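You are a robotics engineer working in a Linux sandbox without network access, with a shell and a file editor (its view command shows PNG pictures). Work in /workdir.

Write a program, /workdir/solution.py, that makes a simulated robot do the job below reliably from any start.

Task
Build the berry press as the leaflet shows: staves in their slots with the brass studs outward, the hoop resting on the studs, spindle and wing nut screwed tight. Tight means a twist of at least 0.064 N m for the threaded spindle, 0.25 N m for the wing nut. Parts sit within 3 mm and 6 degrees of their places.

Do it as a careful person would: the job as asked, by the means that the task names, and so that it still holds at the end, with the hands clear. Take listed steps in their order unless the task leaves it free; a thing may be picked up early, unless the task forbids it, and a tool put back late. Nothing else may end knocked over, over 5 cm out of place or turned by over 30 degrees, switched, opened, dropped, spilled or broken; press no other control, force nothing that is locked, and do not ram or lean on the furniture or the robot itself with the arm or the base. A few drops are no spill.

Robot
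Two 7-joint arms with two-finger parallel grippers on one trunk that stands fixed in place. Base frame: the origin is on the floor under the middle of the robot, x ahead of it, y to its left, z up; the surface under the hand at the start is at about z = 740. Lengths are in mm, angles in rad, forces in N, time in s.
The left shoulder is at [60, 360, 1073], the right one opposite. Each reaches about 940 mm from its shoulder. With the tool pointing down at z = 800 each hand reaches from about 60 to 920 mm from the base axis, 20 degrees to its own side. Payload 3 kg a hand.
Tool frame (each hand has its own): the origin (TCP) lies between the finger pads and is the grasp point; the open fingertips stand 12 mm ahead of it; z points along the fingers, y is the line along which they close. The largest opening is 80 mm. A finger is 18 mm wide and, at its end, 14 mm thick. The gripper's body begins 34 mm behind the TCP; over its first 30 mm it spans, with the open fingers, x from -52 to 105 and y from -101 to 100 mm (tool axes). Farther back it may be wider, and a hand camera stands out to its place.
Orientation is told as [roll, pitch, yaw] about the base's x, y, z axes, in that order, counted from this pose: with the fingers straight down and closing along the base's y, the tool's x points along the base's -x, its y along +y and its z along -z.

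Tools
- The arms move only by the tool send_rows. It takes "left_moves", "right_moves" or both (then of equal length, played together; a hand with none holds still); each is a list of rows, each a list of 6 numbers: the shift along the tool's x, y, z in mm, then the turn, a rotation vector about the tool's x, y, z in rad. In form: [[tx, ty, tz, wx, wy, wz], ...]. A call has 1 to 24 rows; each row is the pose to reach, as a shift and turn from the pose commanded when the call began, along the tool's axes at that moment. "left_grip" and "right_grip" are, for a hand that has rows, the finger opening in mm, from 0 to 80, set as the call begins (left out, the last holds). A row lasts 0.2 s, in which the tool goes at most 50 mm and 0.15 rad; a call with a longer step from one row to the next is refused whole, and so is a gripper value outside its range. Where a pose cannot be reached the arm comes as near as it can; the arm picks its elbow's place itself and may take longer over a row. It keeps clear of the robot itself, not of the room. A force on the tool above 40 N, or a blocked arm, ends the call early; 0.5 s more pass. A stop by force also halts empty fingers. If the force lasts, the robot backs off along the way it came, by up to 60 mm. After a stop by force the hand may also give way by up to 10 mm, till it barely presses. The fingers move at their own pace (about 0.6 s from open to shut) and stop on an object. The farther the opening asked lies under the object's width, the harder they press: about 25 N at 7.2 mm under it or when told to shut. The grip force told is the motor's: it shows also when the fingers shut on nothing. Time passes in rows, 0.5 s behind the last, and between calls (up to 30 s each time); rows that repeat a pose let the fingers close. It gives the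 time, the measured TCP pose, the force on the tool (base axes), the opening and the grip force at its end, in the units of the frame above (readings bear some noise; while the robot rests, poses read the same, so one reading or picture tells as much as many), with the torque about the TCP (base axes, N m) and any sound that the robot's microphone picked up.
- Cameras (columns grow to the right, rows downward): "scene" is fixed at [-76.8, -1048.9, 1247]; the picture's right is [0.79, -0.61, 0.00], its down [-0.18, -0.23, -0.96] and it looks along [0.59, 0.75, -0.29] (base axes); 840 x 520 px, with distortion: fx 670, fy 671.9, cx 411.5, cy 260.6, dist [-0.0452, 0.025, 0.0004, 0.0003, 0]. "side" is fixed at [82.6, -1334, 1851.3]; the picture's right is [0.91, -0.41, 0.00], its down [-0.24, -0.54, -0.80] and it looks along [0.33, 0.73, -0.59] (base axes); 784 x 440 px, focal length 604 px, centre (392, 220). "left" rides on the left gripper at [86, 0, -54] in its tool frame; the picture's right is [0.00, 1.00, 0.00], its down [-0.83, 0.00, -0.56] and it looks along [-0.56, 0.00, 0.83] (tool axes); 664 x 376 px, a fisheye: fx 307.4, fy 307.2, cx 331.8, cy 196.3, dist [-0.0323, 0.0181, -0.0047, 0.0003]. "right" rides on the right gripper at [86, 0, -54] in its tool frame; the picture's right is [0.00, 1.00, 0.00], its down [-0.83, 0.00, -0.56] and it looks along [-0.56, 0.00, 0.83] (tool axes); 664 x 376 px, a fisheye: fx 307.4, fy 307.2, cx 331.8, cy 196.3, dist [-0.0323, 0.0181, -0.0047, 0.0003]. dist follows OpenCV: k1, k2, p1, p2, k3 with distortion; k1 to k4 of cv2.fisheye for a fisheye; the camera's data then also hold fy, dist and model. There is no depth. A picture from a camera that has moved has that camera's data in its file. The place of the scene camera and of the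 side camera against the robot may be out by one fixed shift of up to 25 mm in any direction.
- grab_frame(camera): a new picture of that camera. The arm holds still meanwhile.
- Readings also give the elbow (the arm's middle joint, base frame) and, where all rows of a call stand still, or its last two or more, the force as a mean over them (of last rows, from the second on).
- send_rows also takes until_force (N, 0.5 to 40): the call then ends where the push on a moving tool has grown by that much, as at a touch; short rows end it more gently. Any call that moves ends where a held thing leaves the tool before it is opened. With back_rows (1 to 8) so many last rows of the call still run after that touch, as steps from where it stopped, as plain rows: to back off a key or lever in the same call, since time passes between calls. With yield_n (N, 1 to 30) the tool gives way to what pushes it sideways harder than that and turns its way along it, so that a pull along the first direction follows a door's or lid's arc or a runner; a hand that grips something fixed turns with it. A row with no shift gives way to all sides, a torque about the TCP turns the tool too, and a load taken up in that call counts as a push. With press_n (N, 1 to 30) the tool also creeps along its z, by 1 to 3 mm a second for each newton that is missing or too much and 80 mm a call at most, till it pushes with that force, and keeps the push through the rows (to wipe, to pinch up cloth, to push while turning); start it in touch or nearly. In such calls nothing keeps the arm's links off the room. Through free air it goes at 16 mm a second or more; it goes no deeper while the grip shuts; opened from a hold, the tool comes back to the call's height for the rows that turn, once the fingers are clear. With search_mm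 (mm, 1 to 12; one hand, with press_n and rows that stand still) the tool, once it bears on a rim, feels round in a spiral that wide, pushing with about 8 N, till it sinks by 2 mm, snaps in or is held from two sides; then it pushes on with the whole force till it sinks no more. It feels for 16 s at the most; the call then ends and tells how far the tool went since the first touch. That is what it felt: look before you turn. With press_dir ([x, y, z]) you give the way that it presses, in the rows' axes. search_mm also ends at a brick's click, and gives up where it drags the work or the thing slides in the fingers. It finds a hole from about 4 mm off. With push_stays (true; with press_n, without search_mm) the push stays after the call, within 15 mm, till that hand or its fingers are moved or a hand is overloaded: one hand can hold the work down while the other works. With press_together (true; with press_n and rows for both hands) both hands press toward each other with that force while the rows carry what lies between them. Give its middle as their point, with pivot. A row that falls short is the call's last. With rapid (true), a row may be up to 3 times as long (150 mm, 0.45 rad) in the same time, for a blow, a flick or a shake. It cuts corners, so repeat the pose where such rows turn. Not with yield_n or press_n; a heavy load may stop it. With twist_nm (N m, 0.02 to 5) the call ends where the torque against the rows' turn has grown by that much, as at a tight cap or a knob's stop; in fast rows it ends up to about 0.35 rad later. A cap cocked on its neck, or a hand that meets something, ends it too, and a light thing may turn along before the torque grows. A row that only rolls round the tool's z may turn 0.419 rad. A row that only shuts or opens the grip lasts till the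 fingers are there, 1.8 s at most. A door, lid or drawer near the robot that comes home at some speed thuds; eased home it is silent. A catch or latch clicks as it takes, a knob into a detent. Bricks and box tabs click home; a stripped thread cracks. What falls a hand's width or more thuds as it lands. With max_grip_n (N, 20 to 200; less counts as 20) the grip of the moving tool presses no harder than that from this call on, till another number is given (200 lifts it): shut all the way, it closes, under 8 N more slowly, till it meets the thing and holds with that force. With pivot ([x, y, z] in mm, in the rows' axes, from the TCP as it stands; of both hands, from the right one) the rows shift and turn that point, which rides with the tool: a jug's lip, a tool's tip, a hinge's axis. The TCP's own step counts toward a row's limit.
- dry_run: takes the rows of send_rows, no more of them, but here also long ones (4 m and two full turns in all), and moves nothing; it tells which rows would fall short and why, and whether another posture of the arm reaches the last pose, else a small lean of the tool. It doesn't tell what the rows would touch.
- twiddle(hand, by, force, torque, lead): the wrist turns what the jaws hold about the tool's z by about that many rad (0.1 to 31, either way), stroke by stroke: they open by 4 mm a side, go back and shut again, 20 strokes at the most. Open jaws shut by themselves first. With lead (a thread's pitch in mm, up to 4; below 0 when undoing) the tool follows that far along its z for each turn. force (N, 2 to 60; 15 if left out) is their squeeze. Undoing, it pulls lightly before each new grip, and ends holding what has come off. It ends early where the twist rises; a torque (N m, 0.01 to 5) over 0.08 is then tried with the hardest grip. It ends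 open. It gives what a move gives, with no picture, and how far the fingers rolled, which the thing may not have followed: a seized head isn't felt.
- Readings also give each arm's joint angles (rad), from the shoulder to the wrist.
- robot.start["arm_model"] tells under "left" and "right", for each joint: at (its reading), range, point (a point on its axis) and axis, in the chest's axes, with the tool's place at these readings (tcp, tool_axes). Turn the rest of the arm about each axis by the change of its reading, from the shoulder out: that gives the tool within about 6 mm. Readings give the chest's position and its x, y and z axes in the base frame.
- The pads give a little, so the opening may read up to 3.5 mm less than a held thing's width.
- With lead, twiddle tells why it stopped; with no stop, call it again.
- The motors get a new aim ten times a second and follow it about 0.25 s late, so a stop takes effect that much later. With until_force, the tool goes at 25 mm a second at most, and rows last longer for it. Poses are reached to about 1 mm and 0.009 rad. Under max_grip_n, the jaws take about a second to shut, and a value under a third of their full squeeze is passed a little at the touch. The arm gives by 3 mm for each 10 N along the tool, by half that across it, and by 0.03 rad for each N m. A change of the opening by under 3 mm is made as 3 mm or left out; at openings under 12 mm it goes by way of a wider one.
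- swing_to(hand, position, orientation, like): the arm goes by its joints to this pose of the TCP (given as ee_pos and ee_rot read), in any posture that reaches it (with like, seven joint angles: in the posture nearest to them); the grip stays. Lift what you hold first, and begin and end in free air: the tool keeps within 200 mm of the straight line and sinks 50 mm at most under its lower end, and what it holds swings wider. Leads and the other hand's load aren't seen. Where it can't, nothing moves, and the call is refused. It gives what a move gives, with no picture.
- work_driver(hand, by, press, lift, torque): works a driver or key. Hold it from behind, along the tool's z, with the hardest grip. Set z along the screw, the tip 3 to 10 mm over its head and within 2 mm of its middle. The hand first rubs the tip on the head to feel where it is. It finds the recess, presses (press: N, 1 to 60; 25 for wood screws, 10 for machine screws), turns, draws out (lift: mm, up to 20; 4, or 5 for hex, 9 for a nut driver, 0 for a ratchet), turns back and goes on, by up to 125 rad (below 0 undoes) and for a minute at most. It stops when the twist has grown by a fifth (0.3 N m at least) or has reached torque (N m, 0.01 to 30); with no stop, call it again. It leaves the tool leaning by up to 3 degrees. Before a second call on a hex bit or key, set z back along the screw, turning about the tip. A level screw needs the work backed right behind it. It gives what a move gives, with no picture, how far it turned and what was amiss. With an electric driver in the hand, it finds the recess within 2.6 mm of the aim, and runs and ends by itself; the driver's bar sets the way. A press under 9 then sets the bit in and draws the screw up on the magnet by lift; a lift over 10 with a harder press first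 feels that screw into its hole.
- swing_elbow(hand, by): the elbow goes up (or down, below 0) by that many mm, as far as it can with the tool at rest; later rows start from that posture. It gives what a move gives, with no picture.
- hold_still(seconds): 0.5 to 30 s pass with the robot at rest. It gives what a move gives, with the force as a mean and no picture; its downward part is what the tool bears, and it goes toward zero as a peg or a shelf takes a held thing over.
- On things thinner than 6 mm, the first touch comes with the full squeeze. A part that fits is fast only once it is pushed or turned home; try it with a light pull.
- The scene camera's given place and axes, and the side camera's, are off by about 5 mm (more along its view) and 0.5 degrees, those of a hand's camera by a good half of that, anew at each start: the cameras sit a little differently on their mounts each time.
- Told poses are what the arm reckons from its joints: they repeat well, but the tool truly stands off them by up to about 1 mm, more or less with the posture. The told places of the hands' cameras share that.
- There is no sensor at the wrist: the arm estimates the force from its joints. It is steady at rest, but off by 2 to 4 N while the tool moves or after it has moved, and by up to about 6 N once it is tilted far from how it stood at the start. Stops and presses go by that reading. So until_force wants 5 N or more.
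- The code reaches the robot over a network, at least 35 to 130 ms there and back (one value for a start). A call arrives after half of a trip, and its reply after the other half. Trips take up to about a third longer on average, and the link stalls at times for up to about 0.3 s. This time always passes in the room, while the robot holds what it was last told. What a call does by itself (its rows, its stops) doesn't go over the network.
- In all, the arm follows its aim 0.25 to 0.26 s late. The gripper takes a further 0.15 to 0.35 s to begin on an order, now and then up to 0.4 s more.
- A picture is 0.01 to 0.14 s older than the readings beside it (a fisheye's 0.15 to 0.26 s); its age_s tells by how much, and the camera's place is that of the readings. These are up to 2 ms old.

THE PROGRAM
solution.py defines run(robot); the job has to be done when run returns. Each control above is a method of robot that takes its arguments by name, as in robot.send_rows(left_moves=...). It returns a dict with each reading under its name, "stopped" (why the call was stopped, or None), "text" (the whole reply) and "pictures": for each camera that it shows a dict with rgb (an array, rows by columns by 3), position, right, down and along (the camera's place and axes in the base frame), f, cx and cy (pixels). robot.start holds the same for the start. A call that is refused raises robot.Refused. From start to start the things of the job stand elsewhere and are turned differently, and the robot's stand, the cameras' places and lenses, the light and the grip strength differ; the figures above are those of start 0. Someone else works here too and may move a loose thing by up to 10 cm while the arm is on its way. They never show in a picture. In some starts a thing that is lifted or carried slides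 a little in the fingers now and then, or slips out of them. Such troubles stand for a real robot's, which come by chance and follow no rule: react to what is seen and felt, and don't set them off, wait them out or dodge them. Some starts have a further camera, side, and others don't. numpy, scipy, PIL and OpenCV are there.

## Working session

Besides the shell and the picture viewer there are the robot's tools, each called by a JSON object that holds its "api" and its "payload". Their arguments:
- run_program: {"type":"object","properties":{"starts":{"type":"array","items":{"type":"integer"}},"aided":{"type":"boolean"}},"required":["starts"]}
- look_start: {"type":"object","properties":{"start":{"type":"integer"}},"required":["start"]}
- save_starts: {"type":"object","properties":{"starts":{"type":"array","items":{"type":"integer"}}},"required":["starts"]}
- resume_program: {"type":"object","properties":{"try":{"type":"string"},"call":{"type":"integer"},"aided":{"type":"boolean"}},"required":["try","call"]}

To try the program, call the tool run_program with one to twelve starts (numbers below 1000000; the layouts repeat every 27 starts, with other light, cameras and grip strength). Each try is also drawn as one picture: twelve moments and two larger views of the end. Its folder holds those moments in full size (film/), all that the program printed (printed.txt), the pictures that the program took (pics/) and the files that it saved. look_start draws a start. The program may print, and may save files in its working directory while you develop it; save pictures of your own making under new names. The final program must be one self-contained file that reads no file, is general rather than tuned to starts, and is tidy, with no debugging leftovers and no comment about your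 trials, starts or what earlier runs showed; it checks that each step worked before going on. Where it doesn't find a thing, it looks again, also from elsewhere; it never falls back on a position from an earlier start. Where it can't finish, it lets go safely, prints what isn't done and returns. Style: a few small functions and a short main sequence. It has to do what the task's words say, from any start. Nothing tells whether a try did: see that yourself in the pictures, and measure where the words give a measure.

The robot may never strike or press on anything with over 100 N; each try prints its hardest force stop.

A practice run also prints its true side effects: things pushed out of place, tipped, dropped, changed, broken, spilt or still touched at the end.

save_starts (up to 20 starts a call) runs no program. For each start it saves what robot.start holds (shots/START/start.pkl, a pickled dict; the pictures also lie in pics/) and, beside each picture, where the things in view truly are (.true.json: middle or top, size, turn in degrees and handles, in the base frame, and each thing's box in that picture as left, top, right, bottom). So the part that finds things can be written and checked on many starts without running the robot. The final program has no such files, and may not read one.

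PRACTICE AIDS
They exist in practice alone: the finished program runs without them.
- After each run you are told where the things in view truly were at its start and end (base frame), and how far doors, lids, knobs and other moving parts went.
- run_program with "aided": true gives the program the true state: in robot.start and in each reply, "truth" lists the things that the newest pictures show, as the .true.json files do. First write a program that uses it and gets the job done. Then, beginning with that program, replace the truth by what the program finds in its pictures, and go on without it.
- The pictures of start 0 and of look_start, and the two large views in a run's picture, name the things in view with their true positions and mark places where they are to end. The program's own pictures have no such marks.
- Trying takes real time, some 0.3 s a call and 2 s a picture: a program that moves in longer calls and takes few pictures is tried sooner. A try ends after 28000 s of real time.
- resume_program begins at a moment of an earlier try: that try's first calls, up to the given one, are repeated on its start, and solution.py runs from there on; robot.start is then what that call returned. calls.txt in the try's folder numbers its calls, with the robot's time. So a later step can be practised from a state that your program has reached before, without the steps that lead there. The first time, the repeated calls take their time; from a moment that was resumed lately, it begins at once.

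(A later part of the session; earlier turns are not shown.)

View /workdir/v/a.png

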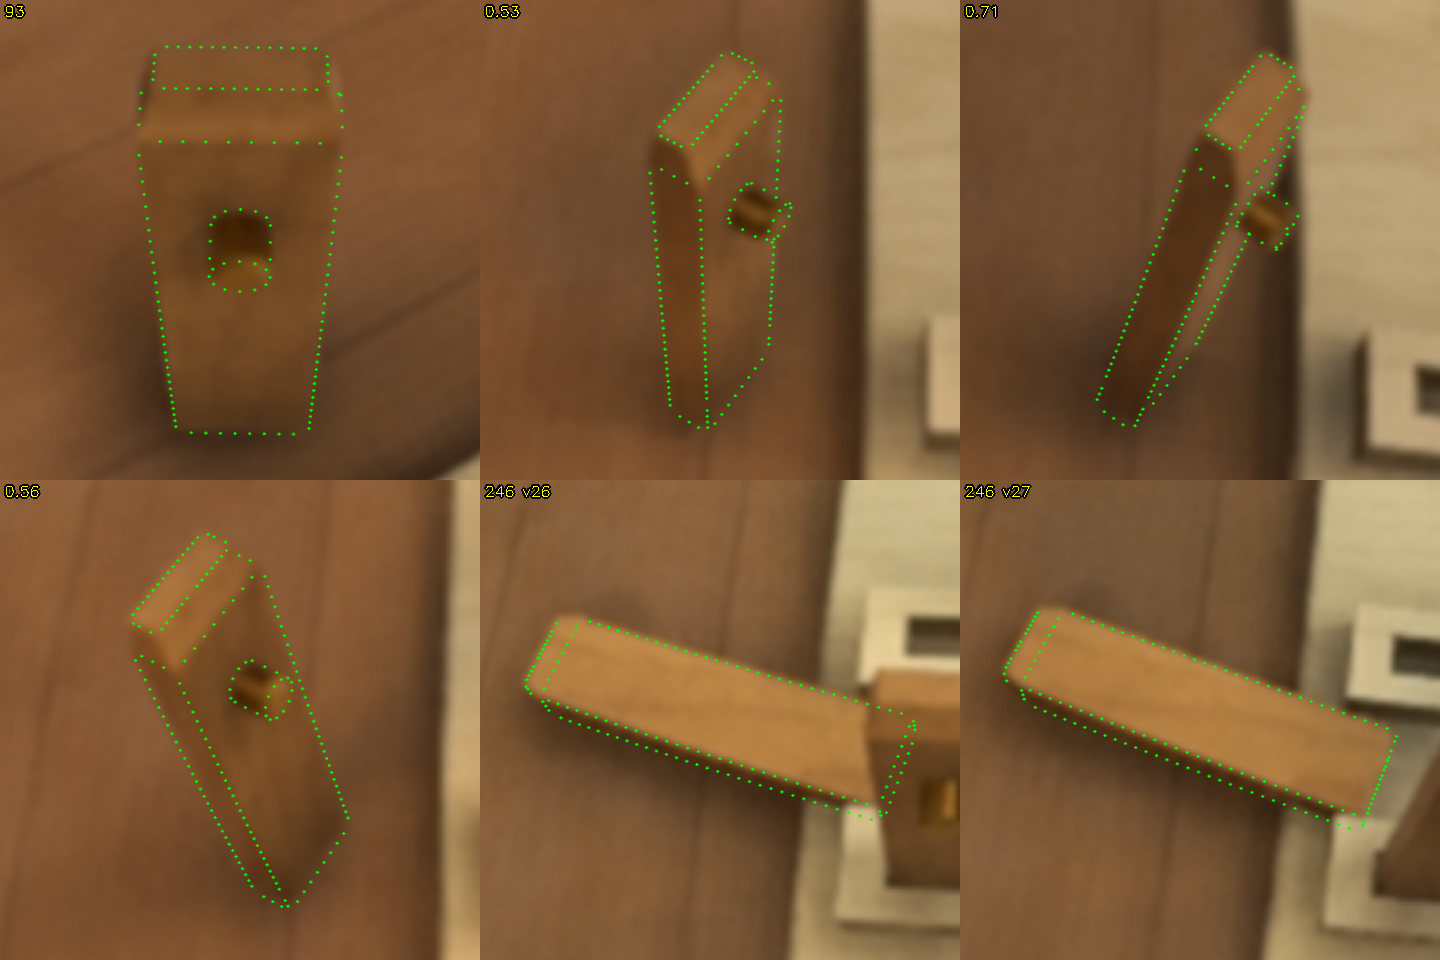

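```bash
cd /workdir && ls && wc -l src/*.py && cat src/a_geometry.py src/b_things.py
```

```text
ALL.pkl
G.pkl
GT34.pkl
K.pkl
base.py
build.sh
collect.py
dev.py
drop.py
e1.py
e2.py
e3.py
e4.py
e5.py
e6.py
e7.py
eng0.py
force.py
fv.py
gt.py
hooks.py
mont.py
old
pics
probes.py
refit.py
res.sh
runs
shots
show.py
sm.py
solution.py
springs.pkl
src
src_035
src_040
start0
stavegt.pkl
sub.py
summ.py
t1.py
t10.py
t11.py
t12.py
t13.py
t14.py
t2.py
t20.py
t21.py
t22.py
t23.py
t24.py
t25.py
t26.py
t26s.py
t26v.py
t27.py
t28.py
t29.py
t3.py
t30.py
t31.py
t32.py
t33.py
t34.py
t35.py
t36.py
t37.py
t4.py
t40.py
t41.py
t42.py
t43.py
t44.py
t45.py
t46.py
t47.py
t48.py
t49.py
t5.py
t50.py
t51.py
t52.py
t53.py
t54.py
t55.py
t56.py
t57.py
t58.py
t59.py
t6.py
t60.py
t61.py
t62.py
t63.py
t64.py
t65.py
t66.py
t67.py
t68.py
t69.py
t7.py
t70.py
t71.py
t8.py
t9.py
v
vis0.py
zoom.py
  167 src/a_geometry.py
  141 src/b_things.py
  191 src/c_vision.py
  114 src/d_hand.py
  341 src/e_scene.py
  151 src/f_plan.py
  342 src/g_work.py
 1447 total
"""Builds the berry press. Lengths are in mm, angles in rad; a pose is a 4 x 4 matrix."""
import collections
import functools
import itertools

import cv2
import numpy as np
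from numpy.linalg import inv, norm
from scipy.spatial.transform import Rotation

PI = np.pi
AFAR = np.array([0, 1000, 0])
STILL = np.eye(4)
DOWN = np.diag([-1.0, 1, -1, 1])


# ---------------------------------------------------------------- poses and solids

def pose(position=(0, 0, 0), turn=(0, 0, 0)):
    matrix = np.eye(4)
    matrix[:3, :3] = cv2.Rodrigues(np.array(turn, float))[0]
    matrix[:3, 3] = position
    return matrix


def shift(x=0, y=0, z=0):
    return pose((x, y, z))


def turn(x=0, y=0, z=0):
    return pose(turn=(x, y, z))


def about(point, rotation):
    return pose(point, rotation) @ pose(-point)


def moved(frame, points):
    return points @ frame[:3, :3].T + frame[:3, 3]


def unit(vector):
    return vector / (norm(vector) + 1e-9)


def as_row(step):
    return np.r_[step[:3, 3], Rotation.from_matrix(step[:3, :3]).as_rotvec()]


def differ(first, second, distance, angle):
    step = as_row(inv(first) @ second)
    return norm(step[:3]) > distance or norm(step[3:]) > angle


def wrapped(angle):
    return (angle + PI) % (2 * PI) - PI


def around(count):
    return np.arange(count) * 2 * PI / count


def line(start, end, step):
    """Edge elements along a line; each is a point and a second one just beside it."""
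    start, span = np.array(start, float), np.subtract(end, start)
    count = max(1, int(norm(span) / step))
    shares = (np.arange(count)[:, None] + [1, 1.01]) / (count + 1)
    return start + shares[..., None] * span


def circle(radius, z, step):
    angles = around(max(12, int(2 * PI * radius / step)))[:, None] + [0, 0.01]
    return np.stack([radius * np.cos(angles), radius * np.sin(angles), np.full_like(angles, z)], -1)


def rectangle(left, right, half, z, step):
    return chain([(left, -half, z), (right, -half, z), (right, half, z), (left, half, z), (left, -half, z)], step)


def chain(corners, step):
    return np.vstack([line(a, b, step) for a, b in zip(corners, corners[1:])])


class Box:
    def __init__(self, *spans, at=STILL):
        self.spans, self.at, self.back = np.sort(np.array(spans, float)), at, inv(at)
        self.points = self.edges(AFAR, 5)[:, 0]

    def own_axes(self, points):
        return points

    def distance(self, points):
        """Signed distance of points from the surface."""
        local = self.own_axes(moved(self.back, points))
        beyond = np.maximum(self.spans[:, 0] - local, local - self.spans[:, 1])
        return norm(np.maximum(beyond, 0), axis=-1) + np.minimum(beyond.max(-1), 0)

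    def crossing(self, start, rays, spans):
        near, far = np.sort([(bound - start) / (rays + 1e-9) for bound in spans.T], 0)
        return near.max(-1), far.min(-1)

    def entry(self, eye, rays):
        """How far from the eye each ray gets in under the surface; infinite where it passes by."""
        near, far = self.crossing(moved(self.back, eye), rays @ self.at[:3, :3], self.spans + (0.25, -0.25))
        return np.where((near < far) & (near > 0), near, np.inf)

    def edges(self, eye, step):
        pairs = itertools.combinations(itertools.product(*self.spans), 2)
        return moved(self.at, np.vstack([line(a, b, step) for a, b in pairs if np.not_equal(a, b).sum() == 1]))


class Tube(Box):
    """Given by its span of radii and its span of heights; a rod's radii start below zero."""

    def own_axes(self, points):
        return np.stack([np.hypot(points[..., 0], points[..., 1]), points[..., 2]], -1)

    def crossing(self, start, rays, spans):
        near, far = super().crossing(start[2:], rays[..., 2:], spans[1:])
        pace = norm(rays[..., :2], axis=-1) + 1e-9
        nearest = -rays[..., :2] @ start[:2] / pace
        hole, wall = [np.sqrt(np.maximum(max(r, 0) ** 2 - start[:2] @ start[:2] + nearest ** 2, 0)) for r in spans[0]]
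        near = np.maximum(near, (nearest - wall) / pace)
        return np.where(abs(near * pace - nearest) < hole, (nearest + hole) / pace, near), np.minimum(far, (nearest + wall) / pace)

    def edges(self, eye, step):
        radii, heights = self.spans
        x, y, _ = moved(self.back, eye)
        grazing = np.arccos(min(1, radii[1] / np.hypot(x, y)))
        side = line((radii[1], 0, heights[0]), (radii[1], 0, heights[1]), max(step, np.ptp(heights) / 20))
        sides = [moved(turn(z=np.arctan2(y, x) + angle), side) for angle in (grazing, -grazing)]
        return moved(self.at, np.vstack([circle(r, z, step) for r in radii if r > 0 for z in heights] + sides))


class Shape:
    """A thing made of solids. Blunt solids show no edges, marks are further edges, texture serves the rough search only."""

    def __init__(self, *sharp, blunt=(), marks=(), texture=(), step=3, colour=None):
        self.sharp, self.solids, self.marks, self.texture = sharp, [*sharp, *blunt], list(marks), list(texture)
        self.step, self.colour = step, colour
        self.points = np.vstack([solid.points for solid in self.solids] or [mark[:, 0] for mark in marks])
        self.middle = (self.points.min(0) + self.points.max(0)) / 2

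    def core(self):
        """Some points well inside the thing."""
        points = np.random.default_rng(0).uniform(self.points.min(0), self.points.max(0), (9000, 3))
        return points[self.distance(points) < -1][:50]

    def distance(self, points):
        return np.min([solid.distance(points) for solid in self.solids], 0)

    def outline(self, eye, rough=False):
        """The edge elements that the thing itself does not hide from the eye."""
        edges = np.vstack([solid.edges(eye, self.step) for solid in self.sharp] + self.marks + self.texture * rough)
        edges = edges[::len(edges) // 200 + 1] if rough else edges
        ranges = norm(edges[:, 0] - eye, axis=1)
        rays = (edges[:, 0] - eye) / ranges[:, None]
        return edges[np.min([solid.entry(eye, rays) for solid in self.solids] + [ranges], 0) >= ranges]


def gap(shape, place, obstacles):
    """The least distance between a shape and any of the (shape, pose) pairs."""
    return min([min(other.distance(moved(inv(at) @ place, shape.points)).min(),
                    shape.distance(moved(inv(place) @ at, other.points)).min()) for other, at in obstacles] + [100])


# ---------------------------------------------------------------- the kit and the gripper

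Grip = collections.namedtuple("Grip", "tool width cost")
Kind = collections.namedtuple("Kind", "name shape rests grips twins")


def rod(radius, bottom, top, at=STILL):
    return Tube((-radius, radius), (bottom, top), at=at)


def spun(count, *places, span=2 * PI):
    return [turn(z=span * k / count) @ place for place in places or [STILL] for k in range(count)]


def grips(width, places, leans):
    """Tool poses in a thing's axes; leans maps each lean (above zero the camera rises) to its cost."""
    return [Grip(place @ turn(y=lean) @ DOWN, width, cost) for place in places for lean, cost in leans.items()]


def stretched(width, height):
    """Grips at the end of the arm's reach: well leaned, and a little short of the thing's middle."""
    return grips(width, spun(24, shift(6, 0, height)), {0.8: 6, 0.95: 7})


def flip(length):
    return shift(z=length) @ turn(y=PI)


def sideways(width, length, place, leans):
    """Grips that take a thing lying on its side, from either side and near either end."""
    return grips(width, [end @ side @ place for end in (STILL, flip(length)) for side in spun(2)], leans)


def wing_tips(offset, leans):
    """Grips that take the wing nut where it lies on its side."""
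    return grips(56, spun(2, *[turn(z=PI / 2 + roll) @ shift(offset, 0, 16) for roll in (0, -0.16, 0.16, -0.32, 0.32)]), leans)


def lying(height, middle, tip=turn(y=PI / 2)):
    return shift(z=height) @ tip @ shift(z=-middle)


def both_sides(opening):
    return [np.diag([1, side, 1, 1]) @ shift(y=opening / 2) for side in (1, -1)]


@functools.cache
def fingers(opening):
    blocks = ((-9, 9), (0, 14), (-7, 11)), ((-10, 10), (5, 18), (-16, -6)), ((-11, 11), (5, 27), (-40, -16))
    return Shape(blunt=[Box(*spans, at=side) for spans in blocks for side in both_sides(opening)])


@functools.cache
def gripper(opening):
    return Shape(blunt=[*fingers(opening).solids, Box((-22, 22), (-103, 103), (-60, -34)), Box((-32, 32), (-103, 103), (-105, -60)),
                        Box((-52, -22), (-22, 22), (-84, -44)), Box((72, 112), (-16, 16), (-85, -45)),
                        Box((30, 75), (-8, 8), (-105, -68)), rod(48, -260, -105)])


def pads(opening):
    rims = [(8.8, 2, 9.23), (8.85, 9.54, 9.23), (9.7, 9.25, -5.37)], [(7.7, 9.03, -5.6), (-6.65, 7.47, -7.25), (-6.9, 2, -7)]
    return Shape(marks=[moved(shift(y=0.27) @ side, chain(rim, 1.1)) for rim in rims for side in both_sides(opening)])


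GREY, OAK, DARK, BRASS, RED = (1, 1, 1.14, 0.08), (1.35, 1, 0.73, 0.1), (1.35, 1, 0.92, 0.12), (1.2, 1, 0.58, 0.17), (2.7, 1, 1.05, 0.2)
MAKESHIFT = 9  # a grip that costs this much serves only to move a thing about on the table
UPRIGHT = {0: 0, 0.25: 1, -0.25: 1, 0.5: 2, -0.5: 2}
ROUND = spun(16)

BENCH = Shape(*[Box((-149, 149), (126 * s, 404 * s), (0, 10)) for s in (1, -1)],
              *[Box((x - 16, x + 16), (135, 395), (10, 20)) for x in (-120, -60)],
              Tube((7.5, 16), (10, 34), at=shift(105, -360)), rod(5, 10, 24, shift(12, -365)),
              Box((-124, -61), (-372, -354), (10, 19.3)), step=6)
TABLE_AND_LEAFLET = Shape(blunt=[Box((-400, 400), (-700, 700), (-50, 0)),
                                 Box((0, 80), (-160, 330), (0, 300), at=shift(245) @ turn(y=0.35))])
TABLE_EDGE = -200
TABLE_FRONT = Shape(marks=[line((TABLE_EDGE, -620, 0), (TABLE_EDGE, 620, 0), 4)])
OFF_TABLE = Shape(blunt=[Box((-500, TABLE_EDGE - 28), (-700, 700), (-1, 0)), Box((235, 500), (-250, 420), (-1, 0))])
RACK = [shift(x, y, 10) @ turn(z=PI) for x in (-121, -61) for y in range(161, 370, 52)]
SOCKET = shift(105, -360, 10)

SLOTS = spun(10, turn(z=PI / 10) @ shift(51.17, 0, 34))
SPOUT = rod(6, 0, 30, shift(86, 0, 33) @ turn(y=PI / 2 + 0.2))
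PAN = Kind("pan", Shape(
    blunt=[Tube((82.2, 86), (20, 54)), Tube((41.7, 62.1), (20, 52.2)), rod(86, 20, 33.4), rod(68, 0, 20), SPOUT],
    marks=[circle(r, z, 5) for r, z in ((86, 54), (82.2, 54), (62.1, 52.2), (41.7, 52.2), (6.6, 33.4))]
    + [moved(slot, rectangle(-5.48, 5.48, 13.1, 18.2, 4)) for slot in SLOTS]),
    [STILL], grips(3, spun(24, *[shift(87.5, 0, 54) @ turn(z=s * PI / 2) for s in (1, -1)]), {0: 0}), [STILL])
SPINDLE = Kind(
    "spindle", Shape(rod(6, 3, 165), rod(4.9, 0, 168), step=1.5, colour=GREY), [STILL, *spun(40, lying(6, 84), span=PI)],
    grips(12, spun(16, shift(z=155)), UPRIGHT) + sideways(12, 168, shift(-6, 0, 128), {-1.05: 3, -0.8: 3})
    + sideways(12, 168, shift(-2, 0, 150), {-0.8: 6, -0.5: 6}) + sideways(12, 168, shift(-6, 0, 100), {-1.2: 9, -PI / 2: 9}),
    ROUND + spun(16, flip(168)))
STRAINER = Kind(
    "strainer disc", Shape(Tube((6.8, 40.7), (0, 2.7)), Tube((6.8, 10.8), (2.7, 22.1)), step=2, colour=GREY), [STILL],
    grips(22, spun(16, shift(z=18.5)), {0.8: 0, 0.65: 3, 0.3: 5, 0: 4}) + stretched(22, 20), ROUND)
SPRING = Kind(
    "spring", Shape(Tube((7.3, 11.2), (1.5, 54.5)), blunt=[Tube((8.8, 9.8), (0, 56))],
                    texture=[circle(11.3, z, 2.5) for z in range(6, 52, 5)], step=2, colour=GREY),
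    [STILL, *spun(14, lying(11.3, 28), span=PI)],
    grips(23, spun(16, shift(z=44)), {0: 0, -0.25: 1, 0.25: 2, -0.5: 2}) + stretched(23, 46)
    + [grip for z, cost in ((34, 3), (20, 5), (48, 5)) for grip in sideways(23, 56, shift(-4, 0, z), {-1.05: cost, -0.8: cost})]
    + grips(56, [shift(-4, 0, 28) @ turn(y=-PI / 2) @ turn(z=side * PI / 2) for side in (1, -1)], {0: 4, 0.8: 5}),
    ROUND + spun(16, flip(56)))
STAVE = Kind(
    "stave", Shape(Box((-5, 5), (-12.5, 12.5), (0, 94)), rod(4, 5, 13, shift(z=75) @ turn(y=PI / 2)),
                   blunt=[Box((-5, 1.5), (-10.5, 10.5), (94, 100))], marks=[rectangle(-5, 1.5, 10.5, 100, 1.5)], colour=OAK),
    spun(8, span=PI) + spun(20, lying(5, 50, turn(y=-PI / 2)), lying(10.3, 50, turn(y=PI / 2 - 0.11)),
                            *[lying(12.5, 50, turn(x=side * PI / 2)) for side in (1, -1)], span=PI),
    grips(25, [shift(2, 0, 93) @ turn(z=PI)], {-0.27: 0}) + grips(25, [shift(3, 0, 100) @ turn(z=PI)], {-0.2: 4, 0: 7})
    + sideways(25, 100, shift(-8.5, 0, 88), {-0.45: 12, -0.8: 11, -1: 12}) + sideways(25, 100, shift(-7, 0, 50), {-1.2: 14, -PI / 2: 14})
    + sideways(10, 100, turn(z=PI / 2) @ shift(-6, 0, 95), {0: 9, -0.35: 9, -0.7: 10, -1: 12})
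    + sideways(10, 100, turn(z=PI / 2) @ shift(6, 0, 95), {0: 9, 0.35: 9, 0.7: 10})
    + sideways(10, 100, turn(z=PI / 2) @ shift(-4, 0, 50), {-1.2: 14, -PI / 2: 14}),
    [STILL])
HOOP = Kind(
    "hoop", Shape(Tube((59.8, 62), (0, 16)), *[Box((-5.4, 5.4), (62 * s, 82.8 * s), (0, 16.2)) for s in (1, -1)], step=4),
    spun(12, span=PI),
    grips(12, spun(2, shift(0, 74, 14) @ turn(z=-PI / 2)), {0: 0, -0.25: 1.5, 0.25: 1.5, 0.6: 8})
    + grips(2.5, spun(6, *[shift(60.75, 0, 14) @ turn(z=side * PI / 2) for side in (1, -1)]), {0: 6, 0.25: 7, -0.25: 7, 0.6: 8.5}),
    spun(2))
PLATE = Kind(
    "pressure plate", Shape(Tube((6.8, 44.7), (2, 14)), Tube((6.8, 12), (14, 30.1)), blunt=[Tube((6.8, 42.5), (0, 2))], step=2, colour=OAK),
    [STILL], grips(24, spun(16, shift(z=27.5)), UPRIGHT) + stretched(24, 29), ROUND)
SPACER = Kind(
    "spacer", Shape(Tube((7.9, 23), (0, 16)), step=2, colour=DARK), [STILL, *spun(10, lying(23, 8), span=PI)],
    grips(46, spun(16, shift(z=14)), UPRIGHT) + stretched(46, 16) + sideways(46, 16, shift(-2, 0, 9), {-1.05: 3, -0.8: 3}),
    ROUND + spun(16, flip(16)))
WASHER = Kind(
    "washer", Shape(Tube((7.4, 15), (0, 4)), step=1.5, colour=BRASS), [STILL],
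    grips(30, spun(16, shift(z=6)), {0: 0}) + grips(30, spun(16, shift(z=11)), {0: 3}), ROUND + spun(16, flip(4)))
NUT = Kind(
    "wing nut", Shape(Tube((6.6, 12), (0, 19.9)), *[Box((9.8 * s, 27.5 * s), (-3.3, 3.3), (5, 25)) for s in (1, -1)], step=1.5, colour=RED),
    spun(10, span=PI) + spun(20, *[lying(12, 12, turn(x=PI / 2) @ turn(z=roll)) for roll in (0, -0.32, 0.32)]),
    grips(56, spun(2, shift(z=18) @ turn(z=PI / 2)), UPRIGHT) + grips(24, spun(2, shift(z=14)), {0: 4, 0.25: 5, -0.25: 5})
    + wing_tips(-4, {-0.8: 3, -1.05: 4, -1.2: 5}) + wing_tips(4, {0.95: 4, 1.15: 4, 1.25: 5, PI / 2: 5})
    + grips(20, spun(2, *[shift(0, 0, 15) @ turn(x=PI / 2) @ shift(side * 22.5, 0, 5) @ twist for side in (1, -1) for twist in spun(2)]),
            {0: 5, 0.35: 5, -0.35: 5}),
    ROUND)
```

```bash
cd /workdir && cat src/c_vision.py src/d_hand.py
```

```text
# ---------------------------------------------------------------- vision

class View:
    """One picture of a hand camera, with the pose and opening of that hand."""

    def __init__(self, picture, tool, opening, mount, tint):
        self.tool, self.opening, self.camera, self.tint = tool, round(opening), tool @ mount, tint
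        self.focus = np.array([picture["f"], picture["fy"]], np.float32)
        self.centre = np.array([picture["cx"], picture["cy"]], np.float32)
        self.lens = [float(k) for k in picture["dist"]]
        light = (picture["rgb"].astype(np.float32) / 255) ** 2.2
        self.light = cv2.GaussianBlur(light * (0.15 / np.percentile(light[:, 100:-100, 0], 50)), (0, 0), 0.6)
        self.field = np.zeros(light.shape[:2], np.float32)
        cv2.circle(self.field, (light.shape[1] // 2, light.shape[0] // 2), 322, 1e6, -1)
        self.field[:4] = self.field[-4:] = self.field[:, :20] = self.field[:, -20:] = 0
        self.depth = self.field

    def edginess(self):
        """Eight layers, one for each direction: how clearly an edge runs that way near each pixel."""
        shade = np.sqrt(self.light + 0.003)
        right, down = cv2.Sobel(shade, -1, 1, 0), cv2.Sobel(shade, -1, 0, 1)
        strength = norm(np.hypot(right, down), axis=2) + 1e-6
        layers = [cv2.dilate(np.minimum(strength / 0.25, 1) * (norm(down * np.cos(a) - right * np.sin(a), axis=2) / strength) ** 8,
                             np.ones((3, 3))) for a in around(8) / 2]
        return layers - np.mean(layers, 0) / 2

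    @functools.lru_cache(4)
    def likeness(self, colour):
        """How near each pixel's hue is to a colour, which is told against the boards' own and with a tolerance."""
        if colour is None:
            return np.ones_like(self.field)
        shade = np.sqrt(cv2.GaussianBlur(self.light, (0, 0), 1) / self.tint + 1e-5)
        angle = np.arccos(np.minimum(shade @ colour[:3] / norm(shade, axis=2) / norm(colour[:3]), 1))
        return (1 / (1 + (angle / colour[3] / 1.4) ** 4)).astype(np.float32)

    def pixels(self, points):
        """Where points given in the camera's axes lie in the picture."""
        radius = np.hypot(points[..., 0], points[..., 1]) + 1e-6
        angle = np.arctan2(radius, points[..., 2])
        square, (a, b, c, d) = np.minimum(angle * angle, 2), self.lens
        scale = angle * (1 + square * (a + square * (b + square * (c + square * d)))) / radius
        return points[..., :2] * scale[..., None] * self.focus + self.centre

    def read(self, image, pixels, *layer):
        column = np.clip(pixels[..., 0] + 0.5, 0, self.field.shape[1] - 1).astype(int)
        row = np.clip(pixels[..., 1] + 0.5, 0, self.field.shape[0] - 1).astype(int)
        return image[(*layer, row, column)]

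    def at(self, image, points):
        return self.read(image, self.pixels(moved(inv(self.camera), points)))

    def rays(self):
        """The line of sight of each pixel, in the camera's axes."""
        spots = (np.indices(self.field.shape)[::-1].transpose(1, 2, 0) - self.centre) / self.focus
        radius, angles = norm(spots, axis=2, keepdims=True) + 1e-9, np.linspace(0, 1.5, 60)
        radii = (self.pixels(np.c_[np.sin(angles), 0 * angles, np.cos(angles)]) - self.centre)[:, 0] / self.focus[0]
        angle = np.interp(radius, radii, angles)
        return np.dstack([spots / radius * np.sin(angle), np.cos(angle)])

    def behind(self, things, masks=()):
        """Notes how far one sees past the fingers and these (shape, pose) pairs; masks also hide what lies just before them."""
        self.depth = self.field.copy()
        for lead, (shape, place) in [*itertools.product([-6], [(fingers(self.opening), self.tool), *things]), *itertools.product([60], masks)]:
            camera = inv(place) @ self.camera
            for solid in shape.solids:
                pixels = self.pixels(moved(inv(camera), solid.points))
                (left, top), (right, bottom) = np.maximum([pixels.min(0) - 2, pixels.max(0) + 3], 0).astype(int)
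                area = np.s_[top:bottom, left:right]
                self.depth[area] = np.minimum(self.depth[area], solid.entry(camera[:3, 3], self.rays[area] @ camera[:3, :3].T) - lead)
        self.depth = cv2.erode(self.depth, np.ones((3, 3)), iterations=3 if masks else 1)
        return self

    def directions(self, edges):
        """For edge elements in the camera's axes: which layer of the edginess they belong to."""
        along = np.diff(self.pixels(edges), axis=1)[:, 0]
        return np.round(np.arctan2(along[:, 1], along[:, 0]) * 8 / PI).astype(int) % 8

    def discount(self, shape, place):
        """Takes the edges of a known thing out of the edginess."""
        place = inv(self.camera) @ place
        edges = moved(place, self.visible(shape, place))
        for pixel, layer in zip(self.pixels(edges[:, 0]).round().astype(int), self.directions(edges)):
            for beside in (-1, 0, 1):
                cv2.circle(self.edginess[(layer + beside) % 8], pixel, 4, 0, -1)

    def match(self, edges, window, colour):
        """For edge elements in the camera's axes: the nearest edge of that colour in the picture, its normal and strength."""
        ends = self.pixels(edges)
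        spot, along = ends[:, 0], ends[:, 1] - ends[:, 0]
        along /= norm(along, axis=1, keepdims=True) + 1e-12
        across = along[:, ::-1] * (-1, 1)
        steps = np.arange(-window - 1, window + 1.01, 0.25)
        grid = spot[:, None] + across[:, None] * steps[:, None]
        profile = np.mean([cv2.remap(self.light, (grid + side * along[:, None]).astype(np.float32), None, cv2.INTER_CUBIC)
                           for side in (-1.5, 0, 1.5)], 0)
        level = np.sqrt(np.maximum(profile.mean(1, keepdims=True), 0) + 0.003)
        slope = 11 * norm((profile[:, 4:] - profile[:, :-4]) / level, axis=2)
        before, middle, after, steps = slope[:, :-2], slope[:, 1:-1], slope[:, 2:], steps[3:-3]
        peaks = (middle >= before) & (middle > after) & (middle > 0.25)
        hue = self.read(self.likeness(colour), grid)
        merit = np.minimum(middle, 1.2) * np.exp(-(steps / window) ** 2) * (0.2 + np.maximum(hue[:, :-6], hue[:, 6:]))
        best = np.arange(len(spot)), (peaks * merit).argmax(1)
        bend = np.minimum(before[best] - 2 * middle[best] + after[best], -1e-9)
        offset = steps[best[1]] + 0.25 * np.clip(0.5 * (before[best] - after[best]) / bend, -1, 1)
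        return spot + across * offset[:, None], across, peaks[best] * np.minimum(middle[best], 1)

    def outline(self, shape, place, rough=False):
        """The edge elements of a thing placed in the camera's axes, thinned out where they crowd in the picture."""
        edges = shape.outline(inv(place)[:3, 3], rough)
        cells = self.pixels(moved(place, edges[:, 0])) // 1.5 @ (1, 4096)
        return edges[np.unique(cells, return_index=True)[1]]

    def visible(self, shape, place):
        edges = self.outline(shape, place)
        points = moved(place, edges[:, 0])
        return edges[self.read(self.depth, self.pixels(points)) > norm(points, axis=1)]

    def rate(self, shape, guess, shifts):
        """How well the picture shows a thing at the guess, slid by each of the shifts."""
        place = inv(self.camera) @ guess
        edges = moved(place, self.outline(shape, place, rough=True))
        slid = (shifts @ self.camera[:3, :3])[:, None]
        pixels = self.pixels((edges[:, 0] + slid).astype(np.float32))
        shown = self.read(self.depth, pixels) > norm(edges[:, 0], axis=1)
        scores = np.where(shown, self.read(self.edginess, pixels, self.directions(edges)), 0.15).mean(1)
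        if shape.colour:
            inside = self.pixels((moved(place, shape.core) + slid).astype(np.float32))
            scores *= np.minimum(1, 0.2 + self.read(self.likeness(shape.colour), inside).mean(1))
        return scores

    def scan(self, shape, guesses, reach, axes=STILL):
        """Slides each guess by up to reach along the x and y of axes. Gives (score, pose) pairs, the best first."""
        found = []
        for guess in guesses:
            steps = np.linspace(-reach, reach, 2 * int(110 * reach / norm(moved(guess, shape.middle) - self.camera[:3, 3]) + 0.9) + 1)
            shifts = np.stack(np.meshgrid(steps, steps), -1).reshape(-1, 2) @ axes[:3, :2].T
            scores = self.rate(shape, guess, shifts)
            found.append((scores.max(), pose(shifts[scores.argmax()]) @ guess))
        return sorted(found, key=lambda pair: -pair[0])

    def settle(self, shape, guesses, reach, spread, axes=STILL):
        """Finds a thing near one of the guesses; spread tells how far it may shift and turn along the axes."""
        score, guess = self.scan(shape, guesses, reach, axes)[0]
        return Sighting(score, *refine([self], shape, guess, spread, axes))


Sighting = collections.namedtuple("Sighting", "score agreement place")


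def fit(sightings, spread, windows=(4, 2.5, 1.5, 1.5)):
    """Finds the values x that lay the shapes' edges on the pictures' edges.

    A sighting is (view, shape, place), where place(x) is the shape's pose in the camera's axes;
    spread tells how far each value is expected to lie from zero. Gives x and the share of edges that agree.
    """
    spread = np.array(spread, float)
    x = np.zeros(len(spread))
    for window in windows:
        found = []
        for view, shape, place in sightings:
            edges = view.visible(shape, place(x * spread))
            if len(edges) >= 12:
                found.append((view, place, edges[:, 0], *view.match(moved(place(x * spread), edges), window, shape.colour)))
        if not found:
            return x * spread, 0
        strength = np.concatenate([entry[-1] for entry in found])

        def misses(x):
            return np.concatenate([((view.pixels(moved(place(x * spread), points)) - spots) * across).sum(1)
                                   for view, place, points, spots, across, _ in found])

        for _ in range(3):
            miss = misses(x)
            slopes = np.array([(misses(x + nudge) - miss) / 1e-3 for nudge in 1e-3 * np.eye(len(x))])
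            weighted = slopes * strength / (1 + (4 * miss / window) ** 2) / 0.6 ** 2
            x = x - np.linalg.solve(weighted @ slopes.T + np.eye(len(x)), weighted @ miss + x)
    return x * spread, np.mean(np.minimum(2 * strength, 1) / (1 + (misses(x) / 0.7) ** 4))


def refine(views, shape, guess, spread, axes=STILL, **options):
    """Corrects a thing's pose by shifts along the axes and turns about its middle. Gives the agreement and the pose."""
    frame = axes.copy()
    frame[:3, 3] = moved(guess, shape.middle)
    rest = inv(frame) @ guess
    x, agreement = fit([(view, shape, lambda x, ahead=inv(view.camera) @ frame: ahead @ pose(x[:3], x[3:]) @ rest) for view in views],
                       spread, **options)
    return agreement, frame @ pose(x[:3], x[3:]) @ rest


# ---------------------------------------------------------------- the hands

Load = collections.namedtuple("Load", "thing hold width origin")
Posture = collections.namedtuple("Posture", "wrist bend wound housing")


def swing_and_yaw(tool):
    """Splits an orientation into its lean from straight down and its turn about the vertical."""
    axis = np.cross([0, 0, -1], tool[:3, 2])
    swing = unit(axis) * np.arctan2(norm(axis), -tool[2, 2])
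    upright = inv(pose(turn=swing)) @ tool @ DOWN
    return swing, np.arctan2(upright[1, 0], upright[0, 0])


def at_height(tool, z):
    return shift(z=z - tool[2, 3]) @ tool


def rolled(tool, angle, step):
    """Poses that only roll the tool round its z, and then come to rest."""
    count = int(abs(angle) / step) + 1
    return [tool @ turn(z=angle * min(row / count, 1)) for row in range(1, count + 2)]


class Hand:
    REACH, FLANGE, OFFSET, BULGE, LIMB, SKEW = 715, 207, 88, 80, 385, 0.93

    def __init__(self, robot, side):
        self.robot, self.side, self.sign = robot, side, 1 if side == "left" else -1
        self.read(robot.start)
        self.aim, self.tint, self.load = self.tool, np.ones(3), None
        self.shoulder = np.add(robot.start["chest position"], robot.start["arm_model"][side]["point"][0])
        self.home = pose(self.shoulder + (340, 190 * self.sign, 0)) @ DOWN
        picture = robot.start["pictures"][side]
        axes = Rotation.from_matrix(np.transpose([picture[axis] for axis in ("right", "down", "along")]))
        self.mount = inv(self.tool) @ pose(picture["position"], axes.as_rotvec())

    def read(self, reply):
        axes = Rotation.from_euler("xyz", reply[self.side + "_ee_rot"])
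        self.tool = pose(reply[self.side + "_ee_pos"], axes.as_rotvec()) @ DOWN
        self.opening = reply[self.side + "_width"]
        self.wound = self.sign * (reply[self.side + "_joint angles"][6] + PI / 4)
        return reply

    def posture(self, tool):
        """For a pose of the tool: the wrist's place, how well it is bent, the last joint's turn from mid range, and where the forearm bulges."""
        flange = tool[:3, 3] - self.FLANGE * tool[:3, 2]
        half = (self.shoulder - flange) / 2
        elbow = half + (0, 0, np.sqrt(max(0, self.LIMB ** 2 - half @ half)))
        inward, forearm = unit(half @ tool[:3, :2]), unit(elbow) @ tool[:3, :2]
        wound = 0.96 * wrapped(np.arctan2(forearm[1], forearm[0]) + self.sign * self.SKEW)
        housing = flange + tool[:3, :2] @ (self.OFFSET * unit(forearm) + self.BULGE * unit(forearm[::-1] * (-1, 1)))
        return Posture(flange + self.OFFSET * tool[:3, :2] @ inward, forearm @ inward, wound, housing)

    def strain(self, tool):
        """What a pose of the tool costs the arm: near zero if easy, infinite if out of reach."""
        wrist, bend, wound, _ = self.posture(tool)
        stretch = norm(wrist - self.shoulder)
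        if stretch > self.REACH or bend < 0.05 or abs(wound) > 2.7 or tool[2, 2] > -0.3:
            return np.inf
        return (max(0, stretch - 670) / 22) ** 2 + (max(0, 0.5 - bend) / 0.25) ** 2 + 0.1 * wound ** 2 + (wound / 2.4) ** 6

    def path(self, start, target, pace=45):
        """Poses along the straight line, one for each row, turning the way that the wrist allows."""
        (swing, yaw), (end_swing, end_yaw) = swing_and_yaw(start), swing_and_yaw(target)
        way, spin = target[:3, 3] - start[:3, 3], wrapped(end_yaw - yaw)
        if abs(spin) > 0.3 or norm(way[:2]) > 80:
            spin += 2 * PI * np.round((self.posture(target).wound - self.wound - spin) / (2 * PI))
        count = int(max(norm(way) / pace, (abs(spin) + norm(end_swing - swing)) / 0.145)) + 1
        return [pose(start[:3, 3] + way * share, swing + (end_swing - swing) * share) @ turn(z=yaw + spin * share) @ DOWN
                for share in np.arange(1, count + 1) / count]

    def send(self, poses, grip=None, **options):
        """Runs through the poses, one row each. Tells why that was cut short, if it was."""
        if grip is not None:
            options[self.side + "_grip"] = float(np.clip(grip, 0, 80))
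        for first in range(0, len(poses), 24):
            rows = poses[first:first + 24]
            options[self.side + "_moves"] = [as_row(inv(self.aim) @ row).tolist() for row in rows]
            stopped = self.read(self.robot.send_rows(**options))["stopped"]
            lag = as_row(inv(rows[-1]) @ self.tool)
            self.aim = self.tool if stopped or norm(lag[:3]) > 2.5 or norm(lag[3:]) > 0.025 else rows[-1]
            if stopped or norm(lag[:3]) > 12:
                return stopped or "out of reach"

    def move(self, *targets, pace=45, **options):
        """Goes to the poses along straight lines, coming to rest at each corner."""
        rows = []
        for start, target in zip((self.aim, *targets), targets):
            rows += rows[-1:] + self.path(start, target, pace)
        return self.send(rows, **options)

    def steer(self, target, point):
        """Goes to a pose so exactly that a point given in the tool's axes is off by a few tenths at most."""
        self.move(target, target, pace=10)
        for gain in (1, 0.8, 0.7, 0.7, 0.7):
            miss = moved(target, point) - moved(self.tool, point)
            if norm(miss[:2]) < 0.3:
                break
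            aim = pose(gain * np.clip(miss, -2, 2)) @ self.aim
            self.send([shift(z=6) @ aim, aim, aim, aim])

    def set_fingers(self, opening):
        self.send([self.aim], grip=opening)

    def holds(self, width):
        return max(width - 4.5, 0.6) < self.opening < width + 3

    def look(self):
        self.read(self.robot.hold_still(seconds=0.5))
        picture = self.robot.grab_frame(camera=self.side)["pictures"][self.side]
        return View(picture, self.tool, self.opening, self.mount, self.tint)
```

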